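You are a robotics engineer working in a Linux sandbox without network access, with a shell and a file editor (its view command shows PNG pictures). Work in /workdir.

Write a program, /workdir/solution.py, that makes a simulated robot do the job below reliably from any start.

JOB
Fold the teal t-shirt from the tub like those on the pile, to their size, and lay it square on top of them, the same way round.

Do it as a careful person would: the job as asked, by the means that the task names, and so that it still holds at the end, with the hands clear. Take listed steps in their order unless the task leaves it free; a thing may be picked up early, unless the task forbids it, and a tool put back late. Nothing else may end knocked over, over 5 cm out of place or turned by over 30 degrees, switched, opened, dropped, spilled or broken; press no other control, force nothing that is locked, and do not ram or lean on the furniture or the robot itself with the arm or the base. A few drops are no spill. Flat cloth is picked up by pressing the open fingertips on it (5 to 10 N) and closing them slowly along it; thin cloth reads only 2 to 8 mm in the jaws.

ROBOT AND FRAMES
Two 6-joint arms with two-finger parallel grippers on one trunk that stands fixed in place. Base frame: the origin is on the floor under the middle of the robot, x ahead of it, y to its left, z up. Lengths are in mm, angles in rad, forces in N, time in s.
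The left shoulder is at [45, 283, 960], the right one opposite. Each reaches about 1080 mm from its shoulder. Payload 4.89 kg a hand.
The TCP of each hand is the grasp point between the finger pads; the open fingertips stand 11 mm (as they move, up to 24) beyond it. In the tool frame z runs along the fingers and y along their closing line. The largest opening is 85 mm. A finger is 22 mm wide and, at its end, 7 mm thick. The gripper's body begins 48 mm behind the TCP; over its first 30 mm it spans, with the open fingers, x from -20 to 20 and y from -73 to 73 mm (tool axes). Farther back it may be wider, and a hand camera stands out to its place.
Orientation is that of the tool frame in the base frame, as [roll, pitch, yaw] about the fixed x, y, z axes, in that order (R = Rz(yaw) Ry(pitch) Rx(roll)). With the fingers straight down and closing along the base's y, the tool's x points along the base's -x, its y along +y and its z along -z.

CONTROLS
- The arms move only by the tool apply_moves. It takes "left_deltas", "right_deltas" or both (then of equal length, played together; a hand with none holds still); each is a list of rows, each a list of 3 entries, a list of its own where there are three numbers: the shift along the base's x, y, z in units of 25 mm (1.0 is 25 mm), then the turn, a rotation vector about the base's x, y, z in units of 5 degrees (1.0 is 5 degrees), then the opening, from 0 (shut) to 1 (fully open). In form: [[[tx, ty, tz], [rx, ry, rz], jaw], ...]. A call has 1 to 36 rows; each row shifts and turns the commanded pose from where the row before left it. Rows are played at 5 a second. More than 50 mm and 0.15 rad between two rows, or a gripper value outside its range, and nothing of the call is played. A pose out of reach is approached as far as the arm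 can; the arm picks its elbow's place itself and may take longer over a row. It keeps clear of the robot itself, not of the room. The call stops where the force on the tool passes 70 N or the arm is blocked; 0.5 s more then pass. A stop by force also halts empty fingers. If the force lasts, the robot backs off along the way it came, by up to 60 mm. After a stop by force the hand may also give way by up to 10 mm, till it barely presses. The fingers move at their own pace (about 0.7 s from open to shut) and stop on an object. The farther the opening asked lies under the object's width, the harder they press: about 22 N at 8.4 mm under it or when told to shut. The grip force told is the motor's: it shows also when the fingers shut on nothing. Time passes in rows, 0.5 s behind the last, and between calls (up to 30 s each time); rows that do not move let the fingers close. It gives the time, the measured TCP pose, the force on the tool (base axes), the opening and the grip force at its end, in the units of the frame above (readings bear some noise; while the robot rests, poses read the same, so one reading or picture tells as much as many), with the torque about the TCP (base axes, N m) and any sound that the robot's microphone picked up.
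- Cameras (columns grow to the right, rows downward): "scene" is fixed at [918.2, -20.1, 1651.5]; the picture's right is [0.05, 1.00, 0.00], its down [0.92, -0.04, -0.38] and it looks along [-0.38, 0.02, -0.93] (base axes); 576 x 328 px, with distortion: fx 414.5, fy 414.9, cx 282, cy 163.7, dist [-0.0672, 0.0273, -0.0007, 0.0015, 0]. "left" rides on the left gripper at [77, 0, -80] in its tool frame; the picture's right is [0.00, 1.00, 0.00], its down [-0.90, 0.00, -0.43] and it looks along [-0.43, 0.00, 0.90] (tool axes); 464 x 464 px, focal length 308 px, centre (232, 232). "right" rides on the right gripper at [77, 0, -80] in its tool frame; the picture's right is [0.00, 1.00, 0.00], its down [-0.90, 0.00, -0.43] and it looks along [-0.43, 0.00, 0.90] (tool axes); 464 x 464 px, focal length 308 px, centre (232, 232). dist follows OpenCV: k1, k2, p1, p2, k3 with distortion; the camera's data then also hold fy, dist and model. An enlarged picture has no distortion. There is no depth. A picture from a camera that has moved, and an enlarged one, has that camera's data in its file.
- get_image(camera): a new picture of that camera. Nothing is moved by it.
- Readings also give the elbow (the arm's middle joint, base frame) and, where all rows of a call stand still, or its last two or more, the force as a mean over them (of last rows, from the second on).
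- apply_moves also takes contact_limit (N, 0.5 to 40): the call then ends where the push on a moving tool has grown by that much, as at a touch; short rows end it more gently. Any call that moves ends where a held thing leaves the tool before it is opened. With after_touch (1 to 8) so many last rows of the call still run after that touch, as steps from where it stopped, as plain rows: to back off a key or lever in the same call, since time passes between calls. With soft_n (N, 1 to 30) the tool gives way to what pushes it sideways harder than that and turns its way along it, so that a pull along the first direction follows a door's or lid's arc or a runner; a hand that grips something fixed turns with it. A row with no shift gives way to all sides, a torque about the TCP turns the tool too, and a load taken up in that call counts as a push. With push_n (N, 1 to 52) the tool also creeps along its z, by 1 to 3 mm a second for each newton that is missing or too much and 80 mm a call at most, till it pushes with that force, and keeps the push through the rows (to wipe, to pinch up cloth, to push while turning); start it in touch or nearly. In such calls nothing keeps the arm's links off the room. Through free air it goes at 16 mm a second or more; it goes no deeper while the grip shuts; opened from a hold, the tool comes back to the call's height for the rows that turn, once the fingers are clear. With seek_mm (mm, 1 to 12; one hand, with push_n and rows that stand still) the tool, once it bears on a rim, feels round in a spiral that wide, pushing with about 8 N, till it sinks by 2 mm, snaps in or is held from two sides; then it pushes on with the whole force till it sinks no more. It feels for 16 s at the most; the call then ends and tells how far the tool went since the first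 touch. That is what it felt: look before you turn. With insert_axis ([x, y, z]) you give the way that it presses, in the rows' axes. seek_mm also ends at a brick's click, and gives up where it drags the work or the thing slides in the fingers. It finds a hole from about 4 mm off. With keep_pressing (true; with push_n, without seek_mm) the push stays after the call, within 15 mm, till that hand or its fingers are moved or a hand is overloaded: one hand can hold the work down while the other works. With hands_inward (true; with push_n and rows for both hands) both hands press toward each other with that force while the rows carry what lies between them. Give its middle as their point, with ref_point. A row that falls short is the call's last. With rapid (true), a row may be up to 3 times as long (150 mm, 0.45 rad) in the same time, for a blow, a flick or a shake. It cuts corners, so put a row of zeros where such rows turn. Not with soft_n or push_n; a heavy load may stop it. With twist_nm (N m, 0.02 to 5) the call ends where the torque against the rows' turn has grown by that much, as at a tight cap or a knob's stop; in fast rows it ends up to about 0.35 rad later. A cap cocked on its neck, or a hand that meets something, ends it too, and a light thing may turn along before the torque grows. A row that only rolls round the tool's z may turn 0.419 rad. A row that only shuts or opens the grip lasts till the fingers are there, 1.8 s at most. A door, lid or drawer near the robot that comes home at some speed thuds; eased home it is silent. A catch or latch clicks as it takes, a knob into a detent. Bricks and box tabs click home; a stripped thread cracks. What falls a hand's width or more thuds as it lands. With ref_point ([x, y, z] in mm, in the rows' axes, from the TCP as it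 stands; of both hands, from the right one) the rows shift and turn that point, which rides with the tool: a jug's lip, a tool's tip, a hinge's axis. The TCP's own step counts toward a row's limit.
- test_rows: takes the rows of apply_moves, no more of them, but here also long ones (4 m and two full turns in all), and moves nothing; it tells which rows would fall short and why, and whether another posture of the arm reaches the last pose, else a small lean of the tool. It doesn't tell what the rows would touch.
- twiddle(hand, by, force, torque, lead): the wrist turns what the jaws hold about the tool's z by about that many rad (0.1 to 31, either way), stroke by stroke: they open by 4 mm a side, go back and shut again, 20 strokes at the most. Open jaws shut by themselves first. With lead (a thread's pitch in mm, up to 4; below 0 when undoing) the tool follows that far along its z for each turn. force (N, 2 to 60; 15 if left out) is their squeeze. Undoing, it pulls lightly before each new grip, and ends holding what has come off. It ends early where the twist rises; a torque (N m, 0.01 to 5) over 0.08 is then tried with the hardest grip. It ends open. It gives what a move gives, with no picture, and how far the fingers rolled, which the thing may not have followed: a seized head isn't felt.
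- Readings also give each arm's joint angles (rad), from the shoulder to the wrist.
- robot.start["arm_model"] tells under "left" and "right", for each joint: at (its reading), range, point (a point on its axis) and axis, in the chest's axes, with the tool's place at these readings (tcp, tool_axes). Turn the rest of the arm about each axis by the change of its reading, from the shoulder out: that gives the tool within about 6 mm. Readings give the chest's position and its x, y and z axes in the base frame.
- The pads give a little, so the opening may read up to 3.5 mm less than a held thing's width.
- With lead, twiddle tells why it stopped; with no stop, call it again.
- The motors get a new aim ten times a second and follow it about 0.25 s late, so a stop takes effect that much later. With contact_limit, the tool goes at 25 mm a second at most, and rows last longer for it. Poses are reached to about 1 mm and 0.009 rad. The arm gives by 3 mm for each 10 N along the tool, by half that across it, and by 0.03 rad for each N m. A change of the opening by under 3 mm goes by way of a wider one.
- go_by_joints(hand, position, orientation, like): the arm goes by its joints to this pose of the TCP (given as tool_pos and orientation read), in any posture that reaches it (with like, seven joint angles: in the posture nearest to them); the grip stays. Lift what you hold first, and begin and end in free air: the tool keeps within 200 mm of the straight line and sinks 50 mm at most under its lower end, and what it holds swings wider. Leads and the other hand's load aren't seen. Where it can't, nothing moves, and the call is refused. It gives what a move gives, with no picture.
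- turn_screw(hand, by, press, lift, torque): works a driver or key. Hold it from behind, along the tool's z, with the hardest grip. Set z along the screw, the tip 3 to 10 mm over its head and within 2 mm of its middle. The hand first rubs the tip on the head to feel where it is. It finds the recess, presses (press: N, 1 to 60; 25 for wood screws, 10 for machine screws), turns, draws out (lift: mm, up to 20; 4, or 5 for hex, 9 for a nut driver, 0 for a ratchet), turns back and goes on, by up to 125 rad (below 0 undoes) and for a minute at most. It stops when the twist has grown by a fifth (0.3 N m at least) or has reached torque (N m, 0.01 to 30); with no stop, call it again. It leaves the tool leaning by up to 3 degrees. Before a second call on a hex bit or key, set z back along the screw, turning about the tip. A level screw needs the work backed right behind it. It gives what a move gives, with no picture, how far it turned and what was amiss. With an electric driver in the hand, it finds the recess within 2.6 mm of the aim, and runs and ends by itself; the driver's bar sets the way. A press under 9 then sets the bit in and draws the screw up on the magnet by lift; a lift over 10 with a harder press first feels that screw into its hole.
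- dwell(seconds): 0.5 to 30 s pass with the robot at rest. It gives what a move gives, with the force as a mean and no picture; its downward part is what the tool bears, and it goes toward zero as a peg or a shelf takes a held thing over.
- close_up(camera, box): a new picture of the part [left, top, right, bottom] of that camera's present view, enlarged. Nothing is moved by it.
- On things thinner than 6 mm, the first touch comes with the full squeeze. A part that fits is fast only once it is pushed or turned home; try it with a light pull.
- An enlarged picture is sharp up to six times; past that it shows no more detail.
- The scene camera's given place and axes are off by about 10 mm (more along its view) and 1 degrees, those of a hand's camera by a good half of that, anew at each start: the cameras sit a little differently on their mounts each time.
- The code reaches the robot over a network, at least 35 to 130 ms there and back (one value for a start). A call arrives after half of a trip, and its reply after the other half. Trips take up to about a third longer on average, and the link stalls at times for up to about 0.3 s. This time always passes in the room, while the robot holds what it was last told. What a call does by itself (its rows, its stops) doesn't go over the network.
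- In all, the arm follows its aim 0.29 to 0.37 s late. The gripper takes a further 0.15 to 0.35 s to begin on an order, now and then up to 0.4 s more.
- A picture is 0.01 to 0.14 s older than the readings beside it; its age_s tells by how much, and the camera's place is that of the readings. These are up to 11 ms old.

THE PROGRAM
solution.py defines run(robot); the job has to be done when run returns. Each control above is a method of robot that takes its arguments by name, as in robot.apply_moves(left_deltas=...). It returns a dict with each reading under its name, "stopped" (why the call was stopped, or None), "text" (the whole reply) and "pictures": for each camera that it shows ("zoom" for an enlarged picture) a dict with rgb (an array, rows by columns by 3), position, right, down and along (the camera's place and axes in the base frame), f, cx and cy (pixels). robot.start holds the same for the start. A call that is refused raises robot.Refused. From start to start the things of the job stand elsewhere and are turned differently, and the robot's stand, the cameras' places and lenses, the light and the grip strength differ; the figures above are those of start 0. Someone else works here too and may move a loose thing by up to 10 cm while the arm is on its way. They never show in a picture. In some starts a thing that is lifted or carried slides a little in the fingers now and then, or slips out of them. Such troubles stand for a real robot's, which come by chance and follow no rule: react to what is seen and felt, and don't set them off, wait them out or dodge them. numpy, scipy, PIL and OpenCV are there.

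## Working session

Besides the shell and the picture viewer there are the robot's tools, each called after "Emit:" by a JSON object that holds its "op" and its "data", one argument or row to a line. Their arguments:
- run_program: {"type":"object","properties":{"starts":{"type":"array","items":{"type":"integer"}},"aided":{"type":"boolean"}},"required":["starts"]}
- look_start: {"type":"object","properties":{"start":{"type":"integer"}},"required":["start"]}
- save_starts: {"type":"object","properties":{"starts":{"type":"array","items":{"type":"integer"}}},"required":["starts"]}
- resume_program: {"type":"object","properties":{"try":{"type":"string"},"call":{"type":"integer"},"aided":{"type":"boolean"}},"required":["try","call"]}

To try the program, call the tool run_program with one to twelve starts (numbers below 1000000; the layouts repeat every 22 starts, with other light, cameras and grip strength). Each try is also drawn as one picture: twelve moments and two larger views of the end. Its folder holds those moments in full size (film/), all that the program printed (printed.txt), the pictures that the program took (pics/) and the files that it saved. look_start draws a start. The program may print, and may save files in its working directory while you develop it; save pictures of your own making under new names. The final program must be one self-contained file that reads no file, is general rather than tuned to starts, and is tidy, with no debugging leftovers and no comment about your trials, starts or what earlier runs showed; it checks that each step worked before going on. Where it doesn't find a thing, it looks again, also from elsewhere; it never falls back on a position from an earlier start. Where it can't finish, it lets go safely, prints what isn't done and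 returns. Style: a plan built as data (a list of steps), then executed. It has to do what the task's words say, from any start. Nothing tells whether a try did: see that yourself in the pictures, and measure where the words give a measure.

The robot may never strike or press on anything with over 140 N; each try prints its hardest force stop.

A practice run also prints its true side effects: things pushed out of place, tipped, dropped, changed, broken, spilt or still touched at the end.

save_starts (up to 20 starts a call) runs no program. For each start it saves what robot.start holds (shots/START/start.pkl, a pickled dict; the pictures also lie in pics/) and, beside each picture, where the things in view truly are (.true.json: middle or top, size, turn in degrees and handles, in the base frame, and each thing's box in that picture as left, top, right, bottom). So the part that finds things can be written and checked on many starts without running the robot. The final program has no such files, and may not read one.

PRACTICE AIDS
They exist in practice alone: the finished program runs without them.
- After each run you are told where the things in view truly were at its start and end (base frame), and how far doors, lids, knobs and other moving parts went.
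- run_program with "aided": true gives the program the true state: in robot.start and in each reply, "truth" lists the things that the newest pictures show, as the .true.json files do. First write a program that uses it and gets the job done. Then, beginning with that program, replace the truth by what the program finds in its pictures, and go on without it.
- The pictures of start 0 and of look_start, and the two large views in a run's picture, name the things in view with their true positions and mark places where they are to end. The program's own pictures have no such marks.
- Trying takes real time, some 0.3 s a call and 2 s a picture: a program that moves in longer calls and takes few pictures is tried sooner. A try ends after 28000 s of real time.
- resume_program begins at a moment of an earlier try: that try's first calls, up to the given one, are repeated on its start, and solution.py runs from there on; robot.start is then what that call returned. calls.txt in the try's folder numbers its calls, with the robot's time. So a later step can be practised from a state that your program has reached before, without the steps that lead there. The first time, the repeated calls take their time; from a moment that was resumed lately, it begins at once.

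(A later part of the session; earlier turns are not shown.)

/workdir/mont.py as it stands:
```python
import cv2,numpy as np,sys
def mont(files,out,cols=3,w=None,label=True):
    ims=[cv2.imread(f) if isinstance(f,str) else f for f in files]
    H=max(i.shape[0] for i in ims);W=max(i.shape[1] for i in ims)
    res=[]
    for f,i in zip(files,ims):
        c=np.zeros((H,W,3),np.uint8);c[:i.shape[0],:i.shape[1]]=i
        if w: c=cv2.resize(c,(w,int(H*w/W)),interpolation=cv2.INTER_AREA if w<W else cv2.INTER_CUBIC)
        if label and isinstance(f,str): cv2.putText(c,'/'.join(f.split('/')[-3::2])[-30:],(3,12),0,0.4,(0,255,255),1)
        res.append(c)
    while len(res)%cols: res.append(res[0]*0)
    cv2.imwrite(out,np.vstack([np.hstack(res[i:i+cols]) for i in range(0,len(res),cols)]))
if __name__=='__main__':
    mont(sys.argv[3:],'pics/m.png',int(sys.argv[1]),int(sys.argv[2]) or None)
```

View /workdir/pics/m1.png

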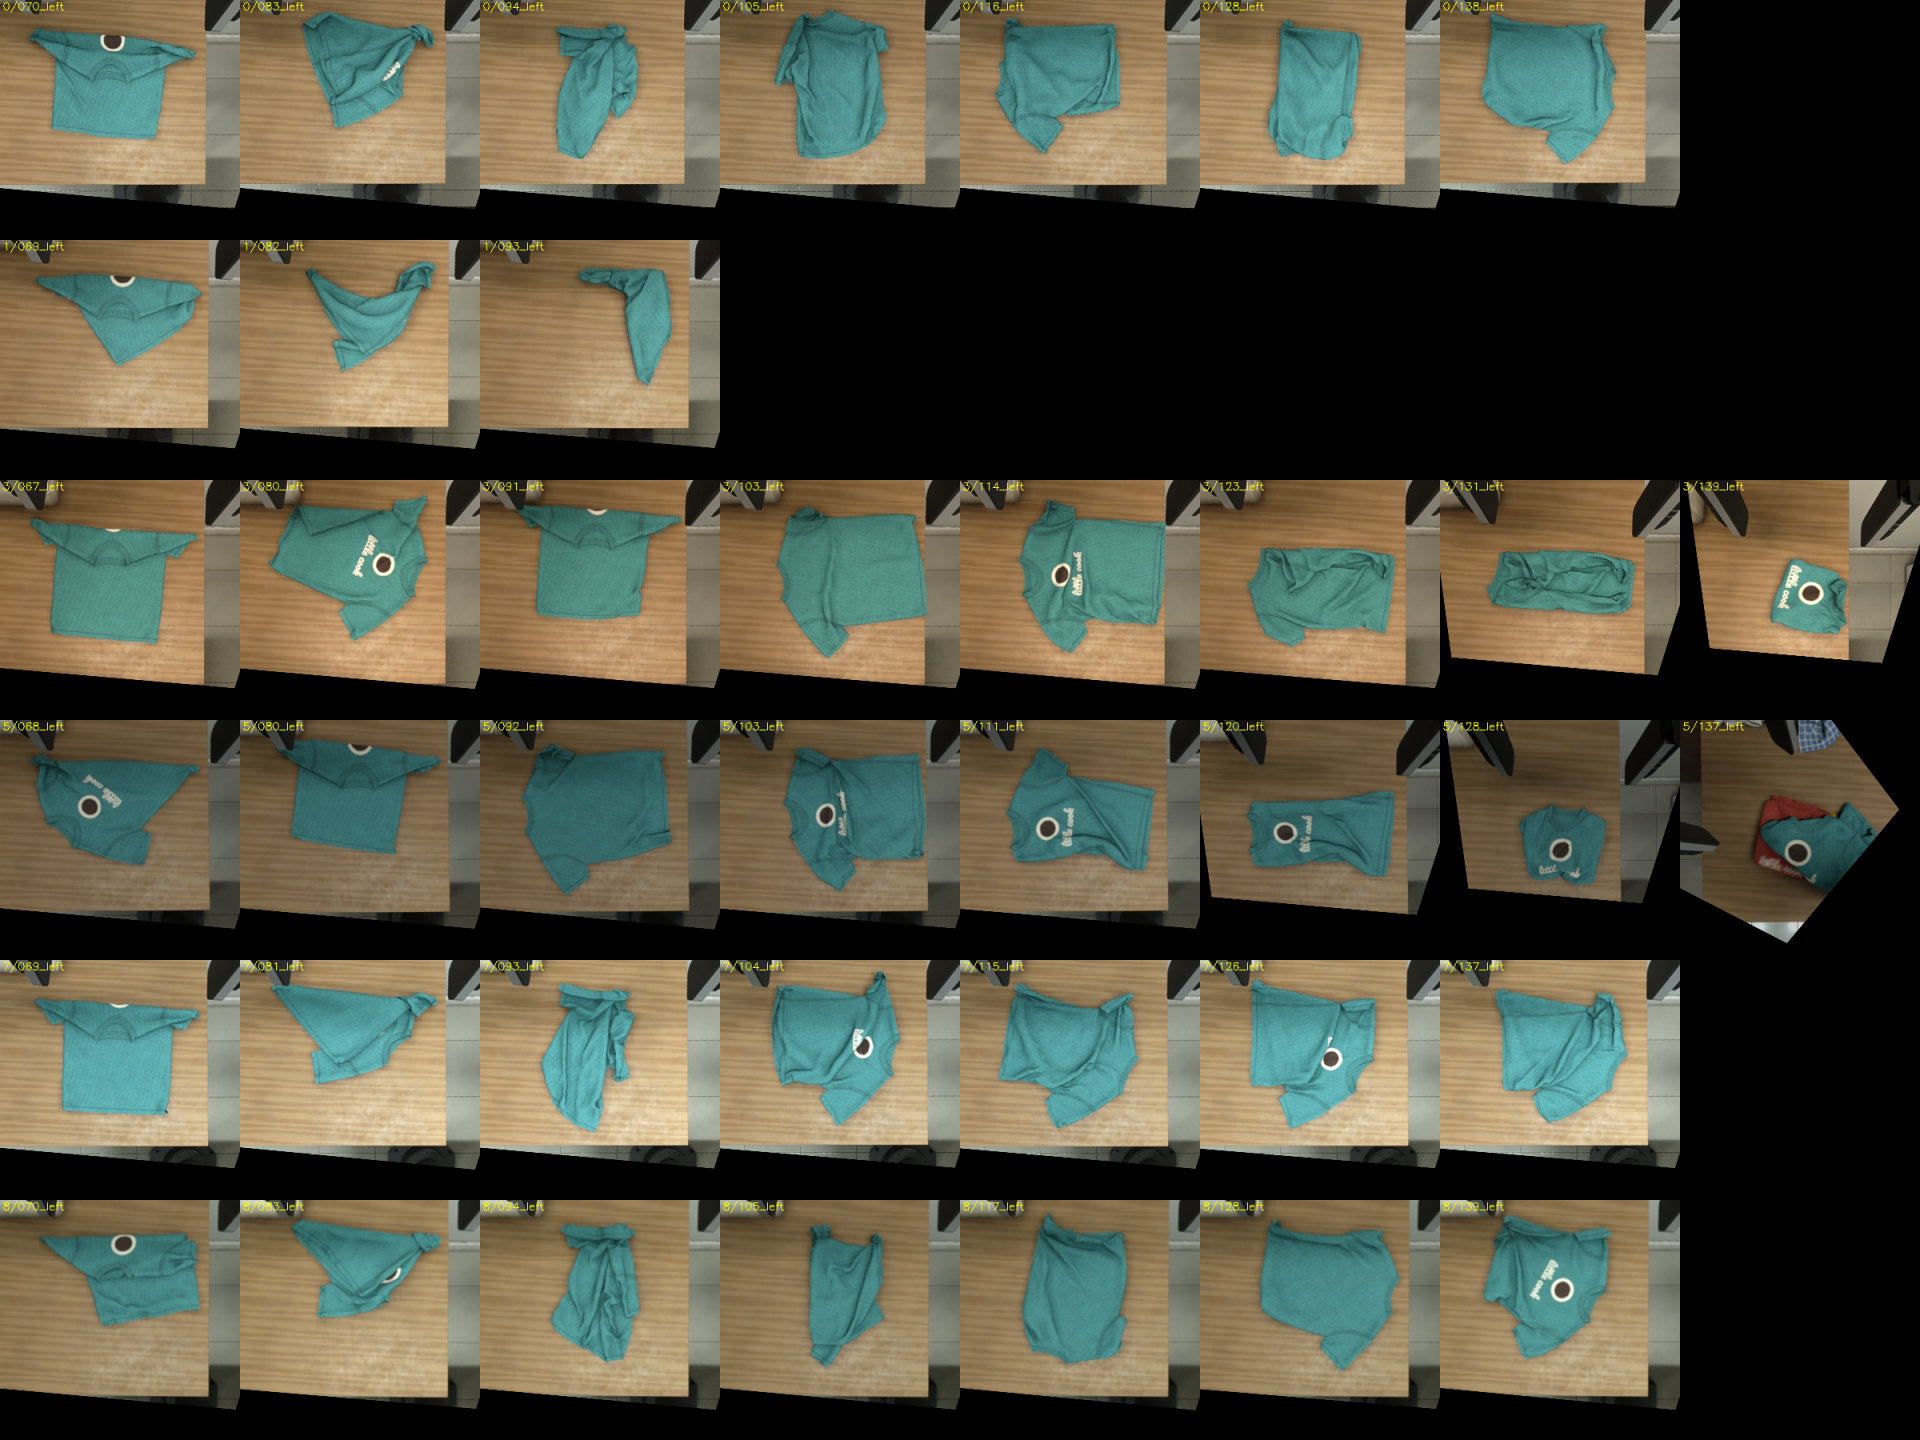

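View /workdir/pics/m2.png

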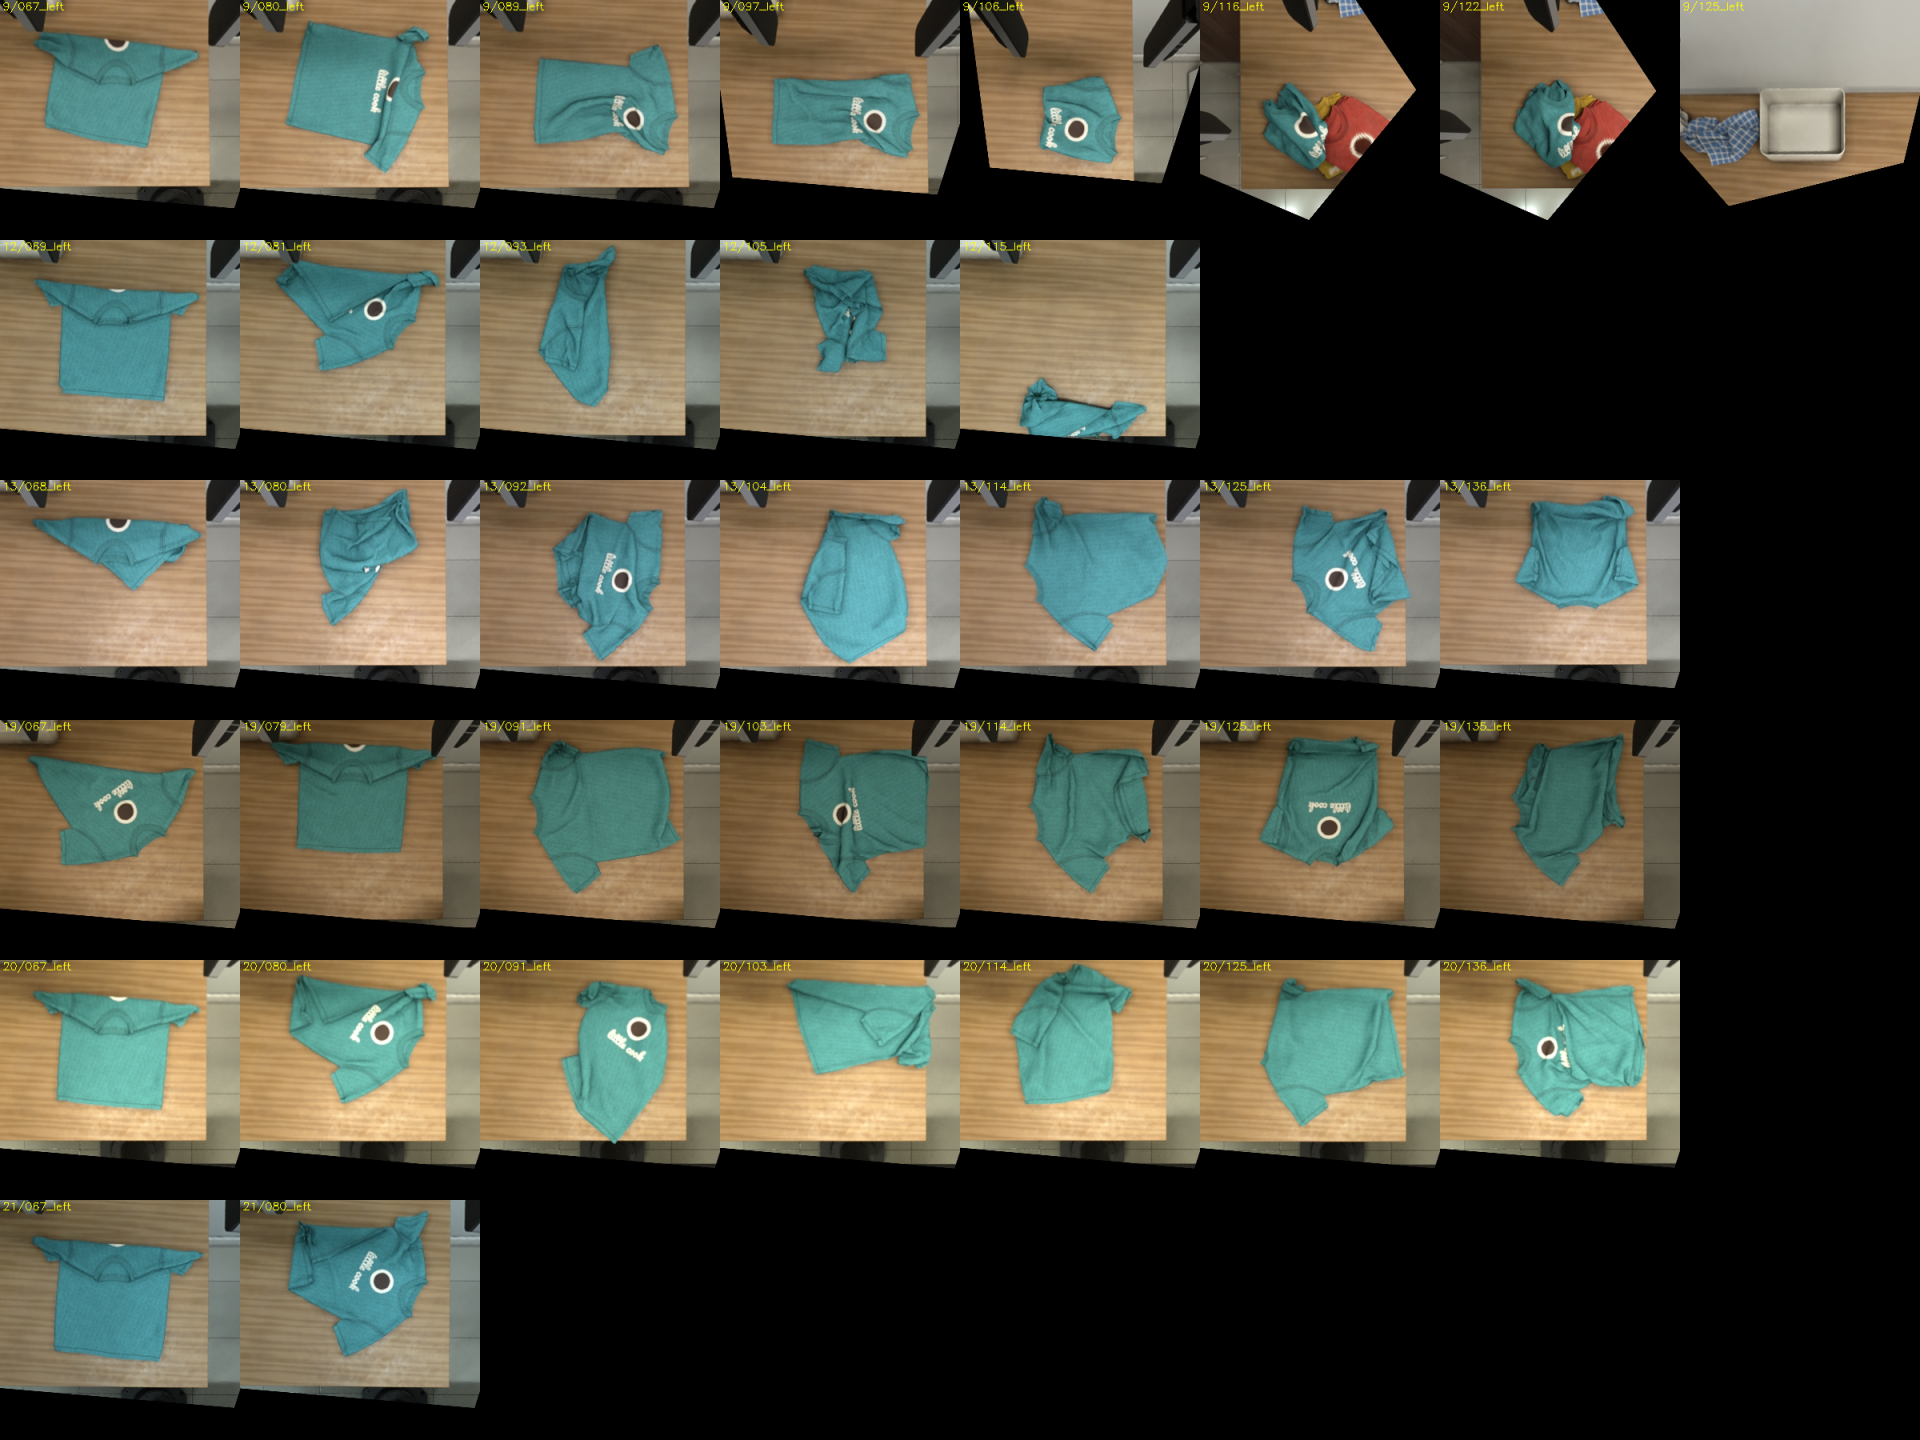

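```bash
cd /workdir; F=""; for k in 3 5 9; do F="$F $(ls runs/015_start$k/pics/*left.png | tail -n 5 | head -n 4)"; done; python3 mont.py 4 0 $F; sed -n '/first fold/,$p' runs/015_start3/log.txt | cut -c1-250
```

```text
STAGE first fold A1
#89 t=231.6 real=2198 n=7 l=[320,130,820] F=[0,0,-1] w=43.0 r=[404,-155,824] F=[0,1,0] w=42.2  ([[394,-171,744],[697,-192,747],[772,176,764],[312,115,741],[541,260,742]],769,0.89)
#90 t=232.9 real=2203 n=3 l=[322,130,774] F=[0,0,0] w=43.0 r=[404,-155,772] F=[-1,0,0] w=42.2  ([[394,-170,744],[697,-192,747],[772,176,764],[312,116,741],[541,260,742]],769,0.89)
#91 t=237.3 real=2260 n=7 push_n l=[322,129,768] F=[2,0,8] w=3.9 r=[404,-155,766] F=[0,1,7] w=3.2  ([[390,-165,747],[697,-191,746],[773,177,764],[313,129,740],[532,255,742]],771,0.86)
#92 t=245.4 real=2352 n=36 l=[638,159,849] F=[0,0,0] w=3.9 r=[603,-125,800] F=[0,0,-1] w=3.2  ([[584,-125,781],[385,-131,742],[368,201,742],[635,159,813],[570,284,742]],842,0.72)
#93 t=247.2 real=2373 n=6 l=[489,174,776] F=[0,-1,1] w=3.9 r=[535,-119,776] F=[0,0,0] w=3.2  ([[528,-120,751],[385,-131,742],[368,201,742],[506,171,744],[569,286,742]],781,0.64)
#94 t=249.7 real=2389 n=6 l=[460,176,890] F=[0,0,0] w=34.1 r=[505,-116,892] F=[0,0,-1] w=34.6  ([[536,-132,746],[385,-131,742],[368,201,742],[504,173,746],[569,286,742]],780,0.64)
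#95 t=252.0 real=2392 n=7 l=[487,79,1276] F=[0,0,0] w=85.5 r=[429,-458,1104] F=[0,-1,0] w=34.6  ([[536,-132,746],[385,-131,742],[368,201,742],[504,173,746],[569,286,742]],780,0.64)
#96 pic left
edge stray 10.1 bearing 90
STAGE second fold
#97 t=254.3 real=2396 n=7 l=[329,176,817] F=[0,0,1] w=42.7 r=[375,-124,818] F=[-1,0,0] w=42.5  ([[536,-132,746],[385,-131,742],[368,201,742],[504,173,746],[569,286,742]],780,0.64)
#98 t=255.6 real=2400 n=3 l=[326,174,775] F=[0,0,0] w=42.7 r=[374,-122,773] F=[-1,0,-1] w=42.5  ([[536,-132,746],[385,-131,742],[368,201,742],[504,173,746],[569,286,742]],780,0.64)
#99 t=268.5 real=2554 n=7 push_n l=[329,174,767] F=[0,1,7] w=4.0 r=[376,-121,766] F=[-2,1,6] w=3.6  ([[533,-134,746],[378,-119,741],[370,193,742],[504,173,746],[564,286,744]],780,0.63)
#100 t=271.1 real=2591 n=10 l=[530,175,780] F=[0,0,4] w=4.0 r=[486,-119,781] F=[0,0,0] w=3.6  ([[533,-134,746],[472,-120,759],[515,194,748],[510,169,743],[570,289,742]],782,0.45)
#101 t=273.4 real=2613 n=6 l=[562,176,895] F=[0,0,0] w=34.0 r=[517,-120,895] F=[0,0,1] w=33.6  ([[533,-134,746],[480,-122,758],[514,200,755],[506,169,746],[570,289,742]],798,0.46)
#102 t=275.4 real=2616 n=6 l=[511,77,1180] F=[0,0,0] w=85.3 r=[430,-459,1105] F=[0,-1,0] w=33.6  ([[533,-134,746],[480,-122,758],[514,200,755],[506,169,746],[570,289,742]],798,0.46)
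#103 pic left
STAGE half fold; strip 433 186 85 top 236.2062182756984
#104 t=278.7 real=2621 n=11 l=[493,298,816] F=[0,0,-1] w=42.9 r=[627,254,817] F=[1,0,0] w=42.9  ([[533,-134,746],[480,-122,758],[514,200,755],[506,169,746],[570,289,742]],798,0.46)
#105 t=280.0 real=2626 n=3 l=[490,303,770] F=[0,0,0] w=42.9 r=[629,253,775] F=[-1,0,1] w=42.9  ([[533,-134,746],[480,-122,758],[514,200,755],[506,169,746],[570,289,742]],798,0.46)
#106 t=284.5 real=2666 n=7 push_n l=[491,301,768] F=[3,1,8] w=3.3 r=[629,254,767] F=[-4,0,7] w=3.0  ([[533,-134,746],[480,-122,758],[516,203,756],[507,171,745],[562,288,743]],798,0.45)
#107 t=288.5 real=2711 n=17 l=[444,-135,784] F=[3,1,2] w=3.3 r=[600,-130,780] F=[-5,1,4] w=3.0  ([[529,-153,751],[480,-136,748],[504,-45,746],[491,-42,774],[527,-108,773]],792,0.23)
#108 t=291.4 real=2743 n=6 l=[443,-163,899] F=[-1,0,1] w=34.4 r=[597,-161,895] F=[-1,0,-1] w=34.0  ([[525,-162,749],[478,-138,752],[511,-51,746],[500,-45,772],[512,-163,778]],815,0.24)
#109 t=294.0 real=2752 n=9 l=[569,-39,1095] F=[0,0,0] w=85.1 r=[432,-462,1102] F=[-1,0,0] w=34.0  ([[525,-162,749],[478,-138,752],[511,-51,746],[500,-45,773],[512,-162,779]],814,0.24)
#110 pic left
STAGE tow V3 packet 209 203 -105 [541.48563628 -72.2495607 ]
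#111 t=296.6 real=2756 n=8 l=[567,19,819] F=[0,0,0] w=42.4  ([[525,-162,749],[478,-138,752],[511,-51,746],[500,-45,773],[512,-162,779]],814,0.24)
#112 t=297.9 real=2763 n=3 l=[567,21,772] F=[-1,0,1] w=42.4  ([[525,-162,749],[478,-138,752],[511,-50,745],[500,-43,769],[511,-170,772]],817,0.24)
#113 t=301.6 real=2802 n=7 push_n l=[567,19,769] F=[1,0,6] w=5.4  ([[526,-161,750],[478,-137,752],[513,-51,745],[503,-42,765],[516,-178,746]],789,0.24)
#114 t=309.4 real=2893 n=36 l=[486,891,821] F=[1,0,0] w=4.4  ([[681,884,756],[665,856,756],[579,886,764],[566,860,782],[688,879,782]],822,0.18)
#115 t=312.1 real=2932 n=10 l=[372,740,813] F=[0,3,8] w=4.3  ([[489,909,773],[499,885,765],[431,824,781],[450,794,795],[499,902,796]],829,0.18)
#116 t=315.4 real=2955 n=6 l=[348,730,925] F=[1,-1,0] w=34.0  ([[490,912,755],[498,888,760],[429,829,775],[449,798,796],[495,913,787]],823,0.19)
#117 t=318.5 real=2958 n=12 l=[494,798,1097] F=[-1,-1,0] w=85.0 r=[429,-459,1104] F=[0,0,0] w=34.0  ([[490,912,755],[498,888,760],[429,829,775],[449,798,796],[495,913,787]],823,0.19)
#118 pic left
RESULT 192 148 [-9. 72.] 30.4
STAGE press
#119 t=321.1 real=2964 n=9 l=[431,833,821] F=[1,0,0] w=85.0  ([[490,912,755],[498,889,760],[429,829,775],[449,798,796],[495,913,787]],823,0.19)
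#120 t=322.4 real=2972 n=3 push_n keep_pressing l=[431,834,812] F=[-1,-1,1] w=85.0  left_still pressing with: 8 ([[490,912,755],[498,888,760],[428,829,775],[450,797,794],[496,914,787]],822,0.19)
#121 t=324.8 real=2993 n=9 push_n l=[463,769,792] F=[0,2,4] w=86.1  ([[505,895,762],[514,872,763],[448,805,771],[459,770,786],[533,864,788]],823,0.2)
#122 t=326.3 real=3005 n=4 l=[463,769,891] F=[1,0,-1] w=85.2  ([[507,897,757],[514,873,760],[444,813,778],[459,773,791],[533,868,782]],825,0.21)
#123 t=327.8 real=3007 n=4 l=[494,797,1097] F=[0,0,0] w=85.2 r=[430,-459,1102] F=[0,0,0] w=34.0  ([[507,897,757],[514,873,760],[444,813,778],[459,773,791],[533,868,782]],825,0.21)
#124 pic left
RESULT 194 166 [ 1. 43.] 16.5
#125 t=330.3 real=3010 n=8 l=[832,403,1154] F=[0,-1,0] w=85.2 r=[430,-461,1102] F=[0,0,1] w=34.0  ([[507,897,757],[514,873,760],[444,813,778],[459,773,791],[533,868,782]],825,0.21)
#126 pic left
#127 t=332.9 real=3013 n=9 l=[782,388,847] F=[0,0,0] w=47.1  ([[507,897,757],[514,873,760],[444,813,778],[459,773,791],[533,868,782]],825,0.21)
#128 t=335.8 real=3015 n=4 contact_limit l=[782,388,791] F=[0,0,0] w=47.1  ([[507,897,757],[514,873,760],[444,813,778],[459,773,791],[533,868,782]],825,0.21)
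#129 t=337.7 real=3017 n=2 l=[782,388,791] F=[0,-1,0] w=3.2  ([[507,897,757],[514,873,760],[444,813,778],[459,773,791],[533,868,782]],825,0.21)
#130 t=342.2 real=3023 n=19 l=[410,98,793] F=[1,4,6] w=3.3  ([[507,897,757],[514,873,760],[444,813,778],[459,773,791],[533,868,782]],825,0.21)
#131 t=345.3 real=3025 n=5 l=[413,96,892] F=[-1,1,-1] w=33.8  ([[507,897,757],[514,873,760],[444,813,778],[459,773,791],[533,868,782]],825,0.21)
```

View /workdir/pics/m.png

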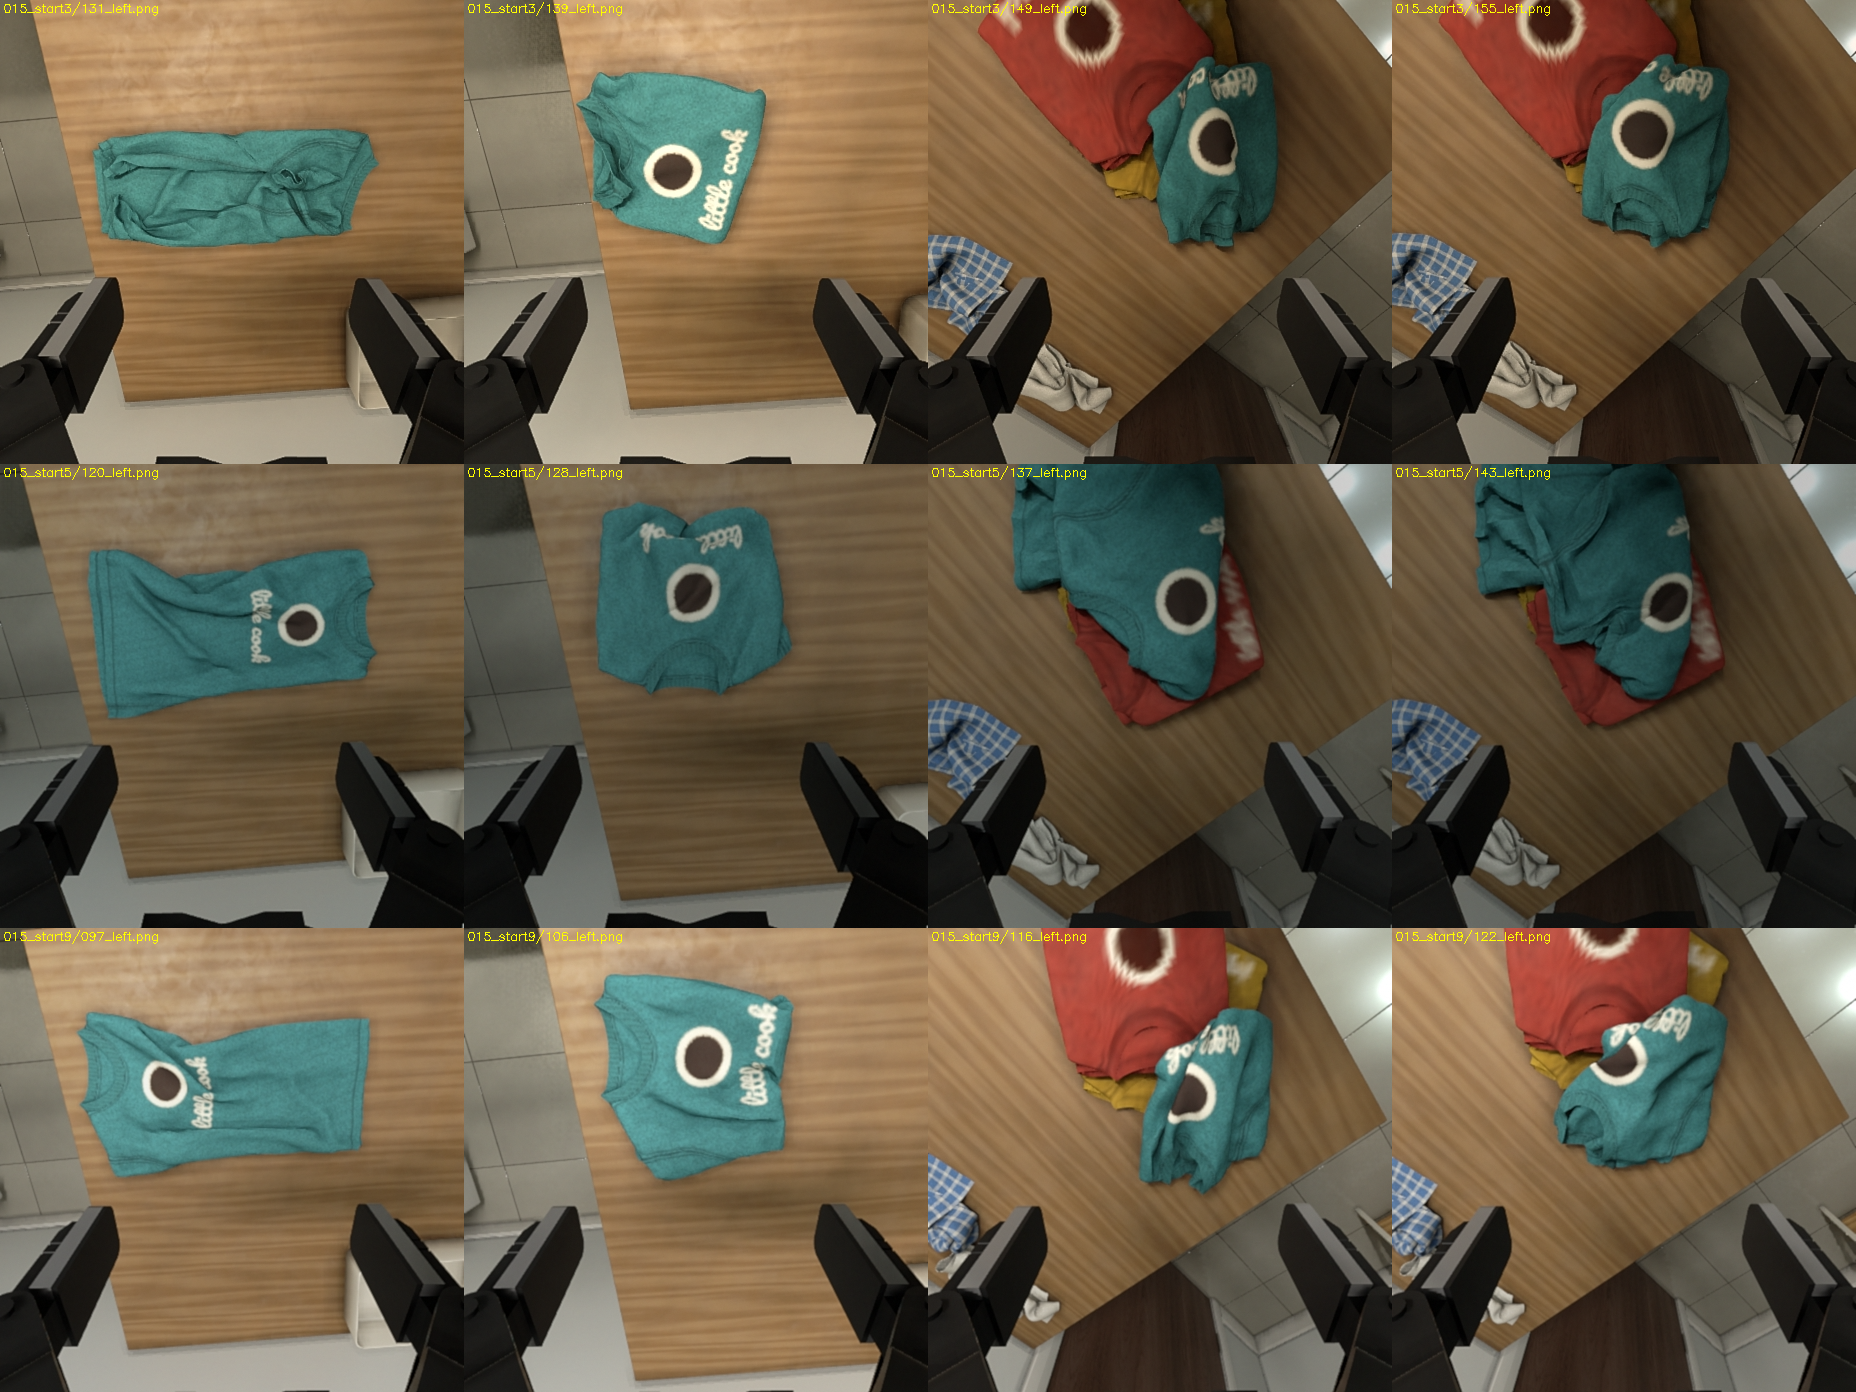

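```bash
cd /workdir; ls; wc -l src/*; cat src/a_arms.py
```

```text
dry.py
e1.py
e2.py
fake.py
guard_m.pkl
lib.py
lib2.py
log.txt
mk.sh
mont.py
pics
runs
sheet.py
shots
sol_011.py
solution.py
src
src_011
start0
t_cal.py
t_guard.py
t_guard2.py
t_map.py
t_opt.py
tb.pkl
viz.py
  264 src/a_arms.py
  137 src/b_sight.py
  110 src/c_table.py
   97 src/d_cloth.py
   30 src/dev.py
  244 src/e_job.py
  113 src/x_fold.py
   20 src/x_guard.py
   35 src/x_survey.py
   69 src/x_unfold.py
 1119 total
"""Unfold a crumpled t-shirt, fold it like those on the pile and lay it on top of them."""
from itertools import product

import cv2
import numpy as np
from scipy import ndimage
from scipy.optimize import least_squares
from scipy.spatial.transform import Rotation

LEFT, RIGHT = HANDS = "left", "right"
SIDE = {LEFT: 1, RIGHT: -1}
UP = np.array([0.0, 0.0, 1.0])


class Trouble(Exception):
    """A step did not work."""


def unit(v):
    v = np.asarray(v, float)
    return v / np.linalg.norm(v)


def heading(degrees):
    return np.stack([np.cos(np.radians(degrees)), np.sin(np.radians(degrees))], axis=-1)


def bearing(v):
    return np.degrees(np.arctan2(np.asarray(v)[..., 1], np.asarray(v)[..., 0]))


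def left_of(v):
    return np.array([-v[1], v[0]])


def nearest_turn(angle, to, period=360.0):
    return to + (angle - to + period / 2) % period - period / 2


def dot(a, b):
    return (a * b).sum(axis=-1)


class Box:
    """A rectangle on the table: its middle, the unit vector along it, its length and its width."""

    def __init__(self, middle, way, length=0.0, width=0.0):
        self.middle, self.way, self.length, self.width = np.array(middle, float), unit(way), length, width

    def point(self, along, across=0.0):
        return self.middle + along * self.way + across * left_of(self.way)

    def local(self, points):
        return (np.asarray(points) - self.middle) @ np.stack([self.way, left_of(self.way)], axis=1)

    def distance(self, points):
        return np.linalg.norm((abs(self.local(points)) - (self.length / 2, self.width / 2)).clip(0), axis=-1)


# ---------------------------------------------------------------- arms
# A pose is [x, y, z, yaw, lean_x, lean_y]: the place of the shut fingertips, which point down,
# are turned by yaw and then lean by so many degrees toward x and y. They close across the yaw's
# heading, and the hand's camera sits behind it.

ARM_FOOT = {LEFT: np.array([60.0, 420.0, 960.0]), RIGHT: np.array([60.0, -420.0, 960.0])}
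UPPER_ARM, FOREARM, WRIST_STEP, ARM_SIDESTEP, TOOL_LENGTH = 425.0, 392.0, 100.0, 134.0, 266.0
SHUT_TIPS = 24.0            # how far the shut fingertips stand beyond the TCP
LINK_BALLS = [(65, 2), (62, 6), (60, 2), (48, 7), (45, 2), (45, 2)]     # radius and number, link by link
HAND_BALLS = np.array([[0, 0, -224, 42], [0, 0, -184, 42], [0, 0, -144, 42],
                       [0, 45, -86, 28], [0, -45, -86, 28], [77, 0, -112, 28]], float)
RADII = np.r_[np.repeat(*zip(*LINK_BALLS)), HAND_BALLS[:, 3]]
BRISK, CARRY, GENTLE = 95.0, 45.0, 25.0     # mm a row
STILL = [[0, 0, 0], [0, 0, 0]]


def pose(xy, z, yaw, lean=(0.0, 0.0)):
    return np.array([xy[0], xy[1], z, yaw, lean[0], lean[1]], float)


def raised(p, by):
    return p + np.array([0, 0, by, 0, 0, 0])


def tool_turn(p):
    lean = Rotation.from_rotvec(p[..., [5, 4, 3]] * (1, -1, 0), degrees=True)
    return lean * Rotation.from_rotvec(p[..., 3:4] * UP, degrees=True) * Rotation.from_euler("y", np.pi)


def outward(hand, xy):
    return unit(np.asarray(xy[:2]) - ARM_FOOT[hand][:2])


def wrist_yaw(hand, xy, yaw, period=360.0):
    """Of the equal yaws, the one nearest the middle of the wrist's range."""
    return nearest_turn(yaw, bearing(outward(hand, xy)) + 12 * SIDE[hand], period)


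class Posture:
    """How an arm stands for each of many poses: its stretch, its wrist's twist and balls that fill it."""

    def __init__(self, hand, poses):
        poses = np.atleast_2d(poses)
        axes = tool_turn(poses).as_matrix()
        fingers, foot = axes[..., 2], ARM_FOOT[hand]
        self.wrist = poses[:, :3] - TOOL_LENGTH * fingers
        reach = self.wrist - foot
        radius = np.hypot(reach[:, 0], reach[:, 1]).clip(ARM_SIDESTEP)
        swing = bearing(reach) + SIDE[hand] * np.degrees(np.arcsin(ARM_SIDESTEP / radius))
        ahead = np.c_[heading(swing), 0 * swing]
        inward = SIDE[hand] * np.cross(ahead, UP)
        pitch = np.arctan2(dot(fingers, ahead), -fingers[:, 2])[:, None]
        step = np.cos(pitch) * ahead + np.sin(pitch) * UP
        out, up = dot(reach - WRIST_STEP * step, ahead).clip(1), (reach - WRIST_STEP * step)[:, 2]
        span = np.hypot(out, up)
        self.stretch = span / (UPPER_ARM + FOREARM)
        twist = np.degrees(np.arctan2(-dot(axes[..., 1], step), -dot(axes[..., 0], step)))
        self.twist = nearest_turn(twist, poses[:, 3] - swing)
        rise = (np.arctan2(up, out) + np.arccos(
            ((span ** 2 + UPPER_ARM ** 2 - FOREARM ** 2) / (2 * span * UPPER_ARM)).clip(-1, 1)))[:, None]
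        shoulder = foot + ARM_SIDESTEP * inward
        elbow = shoulder + UPPER_ARM * (np.cos(rise) * ahead + np.sin(rise) * UP)
        knuckle = self.wrist - WRIST_STEP * step
        joints = [foot, shoulder, elbow, elbow - ARM_SIDESTEP * inward, knuckle - ARM_SIDESTEP * inward, knuckle, self.wrist]
        balls = [a + (b - a) * (k + 1) / n for a, b, (_, n) in zip(joints, joints[1:], LINK_BALLS) for k in range(n)]
        self.balls = np.stack(balls + [poses[:, :3] + axes @ ball[:3] for ball in HAND_BALLS], axis=1)


def in_reach(hand, p):
    return 0.22 < Posture(hand, p).stretch[0] < 0.965


def eased(n):
    """Speeds for n rows that start softly and end more softly still."""
    return np.minimum(np.arange(1, n + 1) / 2, np.arange(n, 0, -1) ** 1.5 / 5).clip(0, 1)


class Arms:
    """Moves the hands along paths of poses, clear of each other and of the room."""

    def __init__(self, robot):
        self.robot = robot
        self.now = robot.start
        self.jaw = {h: min(1.0, self.now[h + "_width"] / 85.0) for h in HANDS}
        self.floor, self.wall, self.blocks = 0.0, 1e4, {}

    def at(self, hand):
        turn = Rotation.from_euler("xyz", self.now[hand + "_orientation"])
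        fingers = turn.apply(UP)
        tips = self.now[hand + "_tool_pos"] + SHUT_TIPS * fingers
        lean = fingers[:2] / max(1e-9, np.hypot(*fingers[:2])) * np.degrees(np.arccos(min(1, -fingers[2])))
        p = pose(tips, tips[2], 0, lean)
        p[3] = -(tool_turn(p).inv() * turn).as_rotvec(degrees=True)[2]
        twist = Posture(hand, p).twist[0]
        p[3] += nearest_turn(twist, 0) - twist
        return p

    def width(self, hand):
        return self.now[hand + "_width"]

    def strain(self, pairs):
        """How badly each pair of poses breaks the arms' limits or comes too near to anything."""
        flat = pairs.reshape(-1, 2, 6)
        left, right = postures = [Posture(hand, flat[:, k]) for k, hand in enumerate(HANDS)]
        a, b = left.balls.astype(np.float32), right.balls.astype(np.float32)
        apart = np.sqrt((dot(a, a)[:, :, None] + dot(b, b)[:, None] - 2 * a @ b.transpose(0, 2, 1)).clip(0))
        faults = [(50 - (apart - (RADII[:, None] + RADII).astype(np.float32)).min(axis=(1, 2))) / 5]
        for k, arm in enumerate(postures):
            balls, radii = arm.balls[:, -10:], RADII[-10:]
            free = np.minimum(balls[..., 2] - self.floor, self.wall - 25 - balls[..., 0])
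            for box, top in self.blocks.values():
                free = np.minimum(free, np.hypot(box.distance(balls[..., :2]), (balls[..., 2] - top).clip(0)) - 5)
            faults += [(arm.stretch - 0.96) / 0.005, (0.25 - arm.stretch) / 0.01, (180 - arm.wrist[:, 0]) / 8,
                       (abs(arm.twist) - 162) / 2, (np.hypot(*flat[:, k, 4:].T) - 60) / 2, (14 - (free - radii).min(axis=1)) / 2]
        return (np.clip(faults, 0, None) ** 2).sum(axis=0).reshape(pairs.shape[:-2])

    def settle(self, wishes, moving, pinching=False):
        """Turns and leans the moving hands as little as frees them of strain. wishes holds options
        of stations of pose pairs; gives the best option. A pinch keeps both fingertips level."""
        chance = np.random.default_rng(0)
        best, moving = wishes.copy(), np.array([h in moving for h in HANDS])
        for spread in np.geomspace(24, 1.5, 16):
            nudges = chance.normal(size=(40, 1, 1, 2, 3)) * moving[:, None] * (chance.random((40, 1, 1, 2, 1)) < 0.7)
            nudges[0] = 0
            trials = best + np.concatenate([0 * nudges, spread * nudges], axis=-1)
            if pinching:
                first = trials[:, :, 0]
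                level = heading(first[..., 3])
                first[..., moving, 4:] = (level * dot(first[..., 4:], level)[..., None])[..., moving, :]
            change = trials - wishes
            others = np.pad(best - wishes, [(0, 0), (1, 1), (0, 0), (0, 0)], "edge")
            strain = self.strain(trials)
            cost = strain + (change ** 2 + (change - others[:, :-2]) ** 2 + (change - others[:, 2:]) ** 2).sum(axis=(-1, -2)) / 400
            pick = cost.argmin(axis=0)[None]
            best = np.take_along_axis(trials, pick[..., None, None], axis=0)[0]
        option = cost.min(axis=0).sum(axis=1).argmin()
        return best[option], np.take_along_axis(strain, pick, axis=0)[0, option].max()

    def paired(self, paths):
        """The hands' paths side by side; a hand whose path has ended, or that has none, waits."""
        count = max(len(path) for path in paths.values())
        return np.stack([(list(paths.get(h, [])) + [paths.get(h, [self.at(h)])[-1]] * count)[:count] for h in HANDS], axis=1)

    def plan(self, routes):
        """The handiest of several routes that begin with a pinch, with either side of each hand ahead."""
        options = []
        for route in routes:
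            for halves in product((-90, 90), repeat=len(route)):
                turned = {}
                for (hand, path), half in zip(route.items(), halves):
                    path = np.array(path)
                    yaw = (path[:, 3].min() + path[:, 3].max()) / 2
                    path[:, 3] += wrist_yaw(hand, path[:, :2].mean(axis=0), yaw - half, 180) + half - yaw
                    turned[hand] = path
                options.append(self.paired(turned))
        best, strain = self.settle(np.array(options), routes[0], pinching=True)
        if strain > 30:
            raise Trouble("the hands cannot get at the cloth")
        return {h: list(best[:, HANDS.index(h)]) for h in routes[0]}

    def play(self, rows, **options):
        for first in range(0, len(next(iter(rows.values()))), 36):
            part = {h: r[first:first + 36] for h, r in rows.items()}
            self.now = self.robot.apply_moves(**{h + "_deltas": r for h, r in part.items()}, **options)
            self.jaw.update({h: r[-1][2] for h, r in part.items()})
            if self.now["stopped"]:
                break
        return self.now["stopped"]

    def move(self, paths, pace=CARRY, jaw=None, release=None, exact=False, **options):
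        """Takes each hand through its poses, all in step, easing in and out. jaw sets openings on
        the way. release opens hands that far before they start, and keeps it for the first leg."""
        release = release or {}
        jaw = {**self.jaw, **release, **(jaw or {})}
        corners = self.paired({h: [self.at(h), *path] for h, path in paths.items()})
        per_row = np.array([pace] * 3 + [7.5 * max(1.0, pace / CARRY)] * 3)

        def durations(way):
            return np.linalg.norm((np.diff(way, axis=0) / per_row).reshape(-1, 4, 3), axis=2).max(axis=1) + 1e-3

        pieces = (durations(corners) * pace // 170).astype(int) + 1
        way = np.concatenate([corners[:1]] + [np.linspace(a, b, n + 1)[1:] for a, b, n in zip(corners, corners[1:], pieces)])
        if not exact and self.strain(way[1:]).max() > 1:
            way[1:] = self.settle(way[None, 1:], paths)[0]
        marks = np.r_[0, np.cumsum(durations(way))]
        n = int(marks[-1]) + 2
        while eased(n).sum() < marks[-1]:
            n += 1
        times = np.r_[0, np.cumsum(eased(n))] / eased(n).sum() * marks[-1]
        rows = {}
        for hand in paths:
            steps = np.stack([np.interp(times, marks, column) for column in way[:, HANDS.index(hand)].T], axis=1)
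            turns = tool_turn(steps)
            shifts = np.diff(steps[:, :3] - SHUT_TIPS * turns.apply(UP), axis=0) / 25
            rolls = (turns[1:] * turns[:-1].inv()).as_rotvec(degrees=True) / 5
            early = float(release.get(hand, jaw[hand]))
            openings = np.where((times[:-1] < marks[pieces[0]]) & (len(pieces) > 1), early, float(jaw[hand]))
            rows[hand] = [STILL + [early]] * bool(release) + [
                list(row) for row in zip(shifts.tolist(), rolls.tolist(), openings.tolist())]
        if pace > CARRY:
            options["rapid"] = True
        return self.play(rows, **options)

    def set_jaws(self, jaw):
        return self.play({h: [STILL + [float(j)]] * 2 for h, j in jaw.items()})
```

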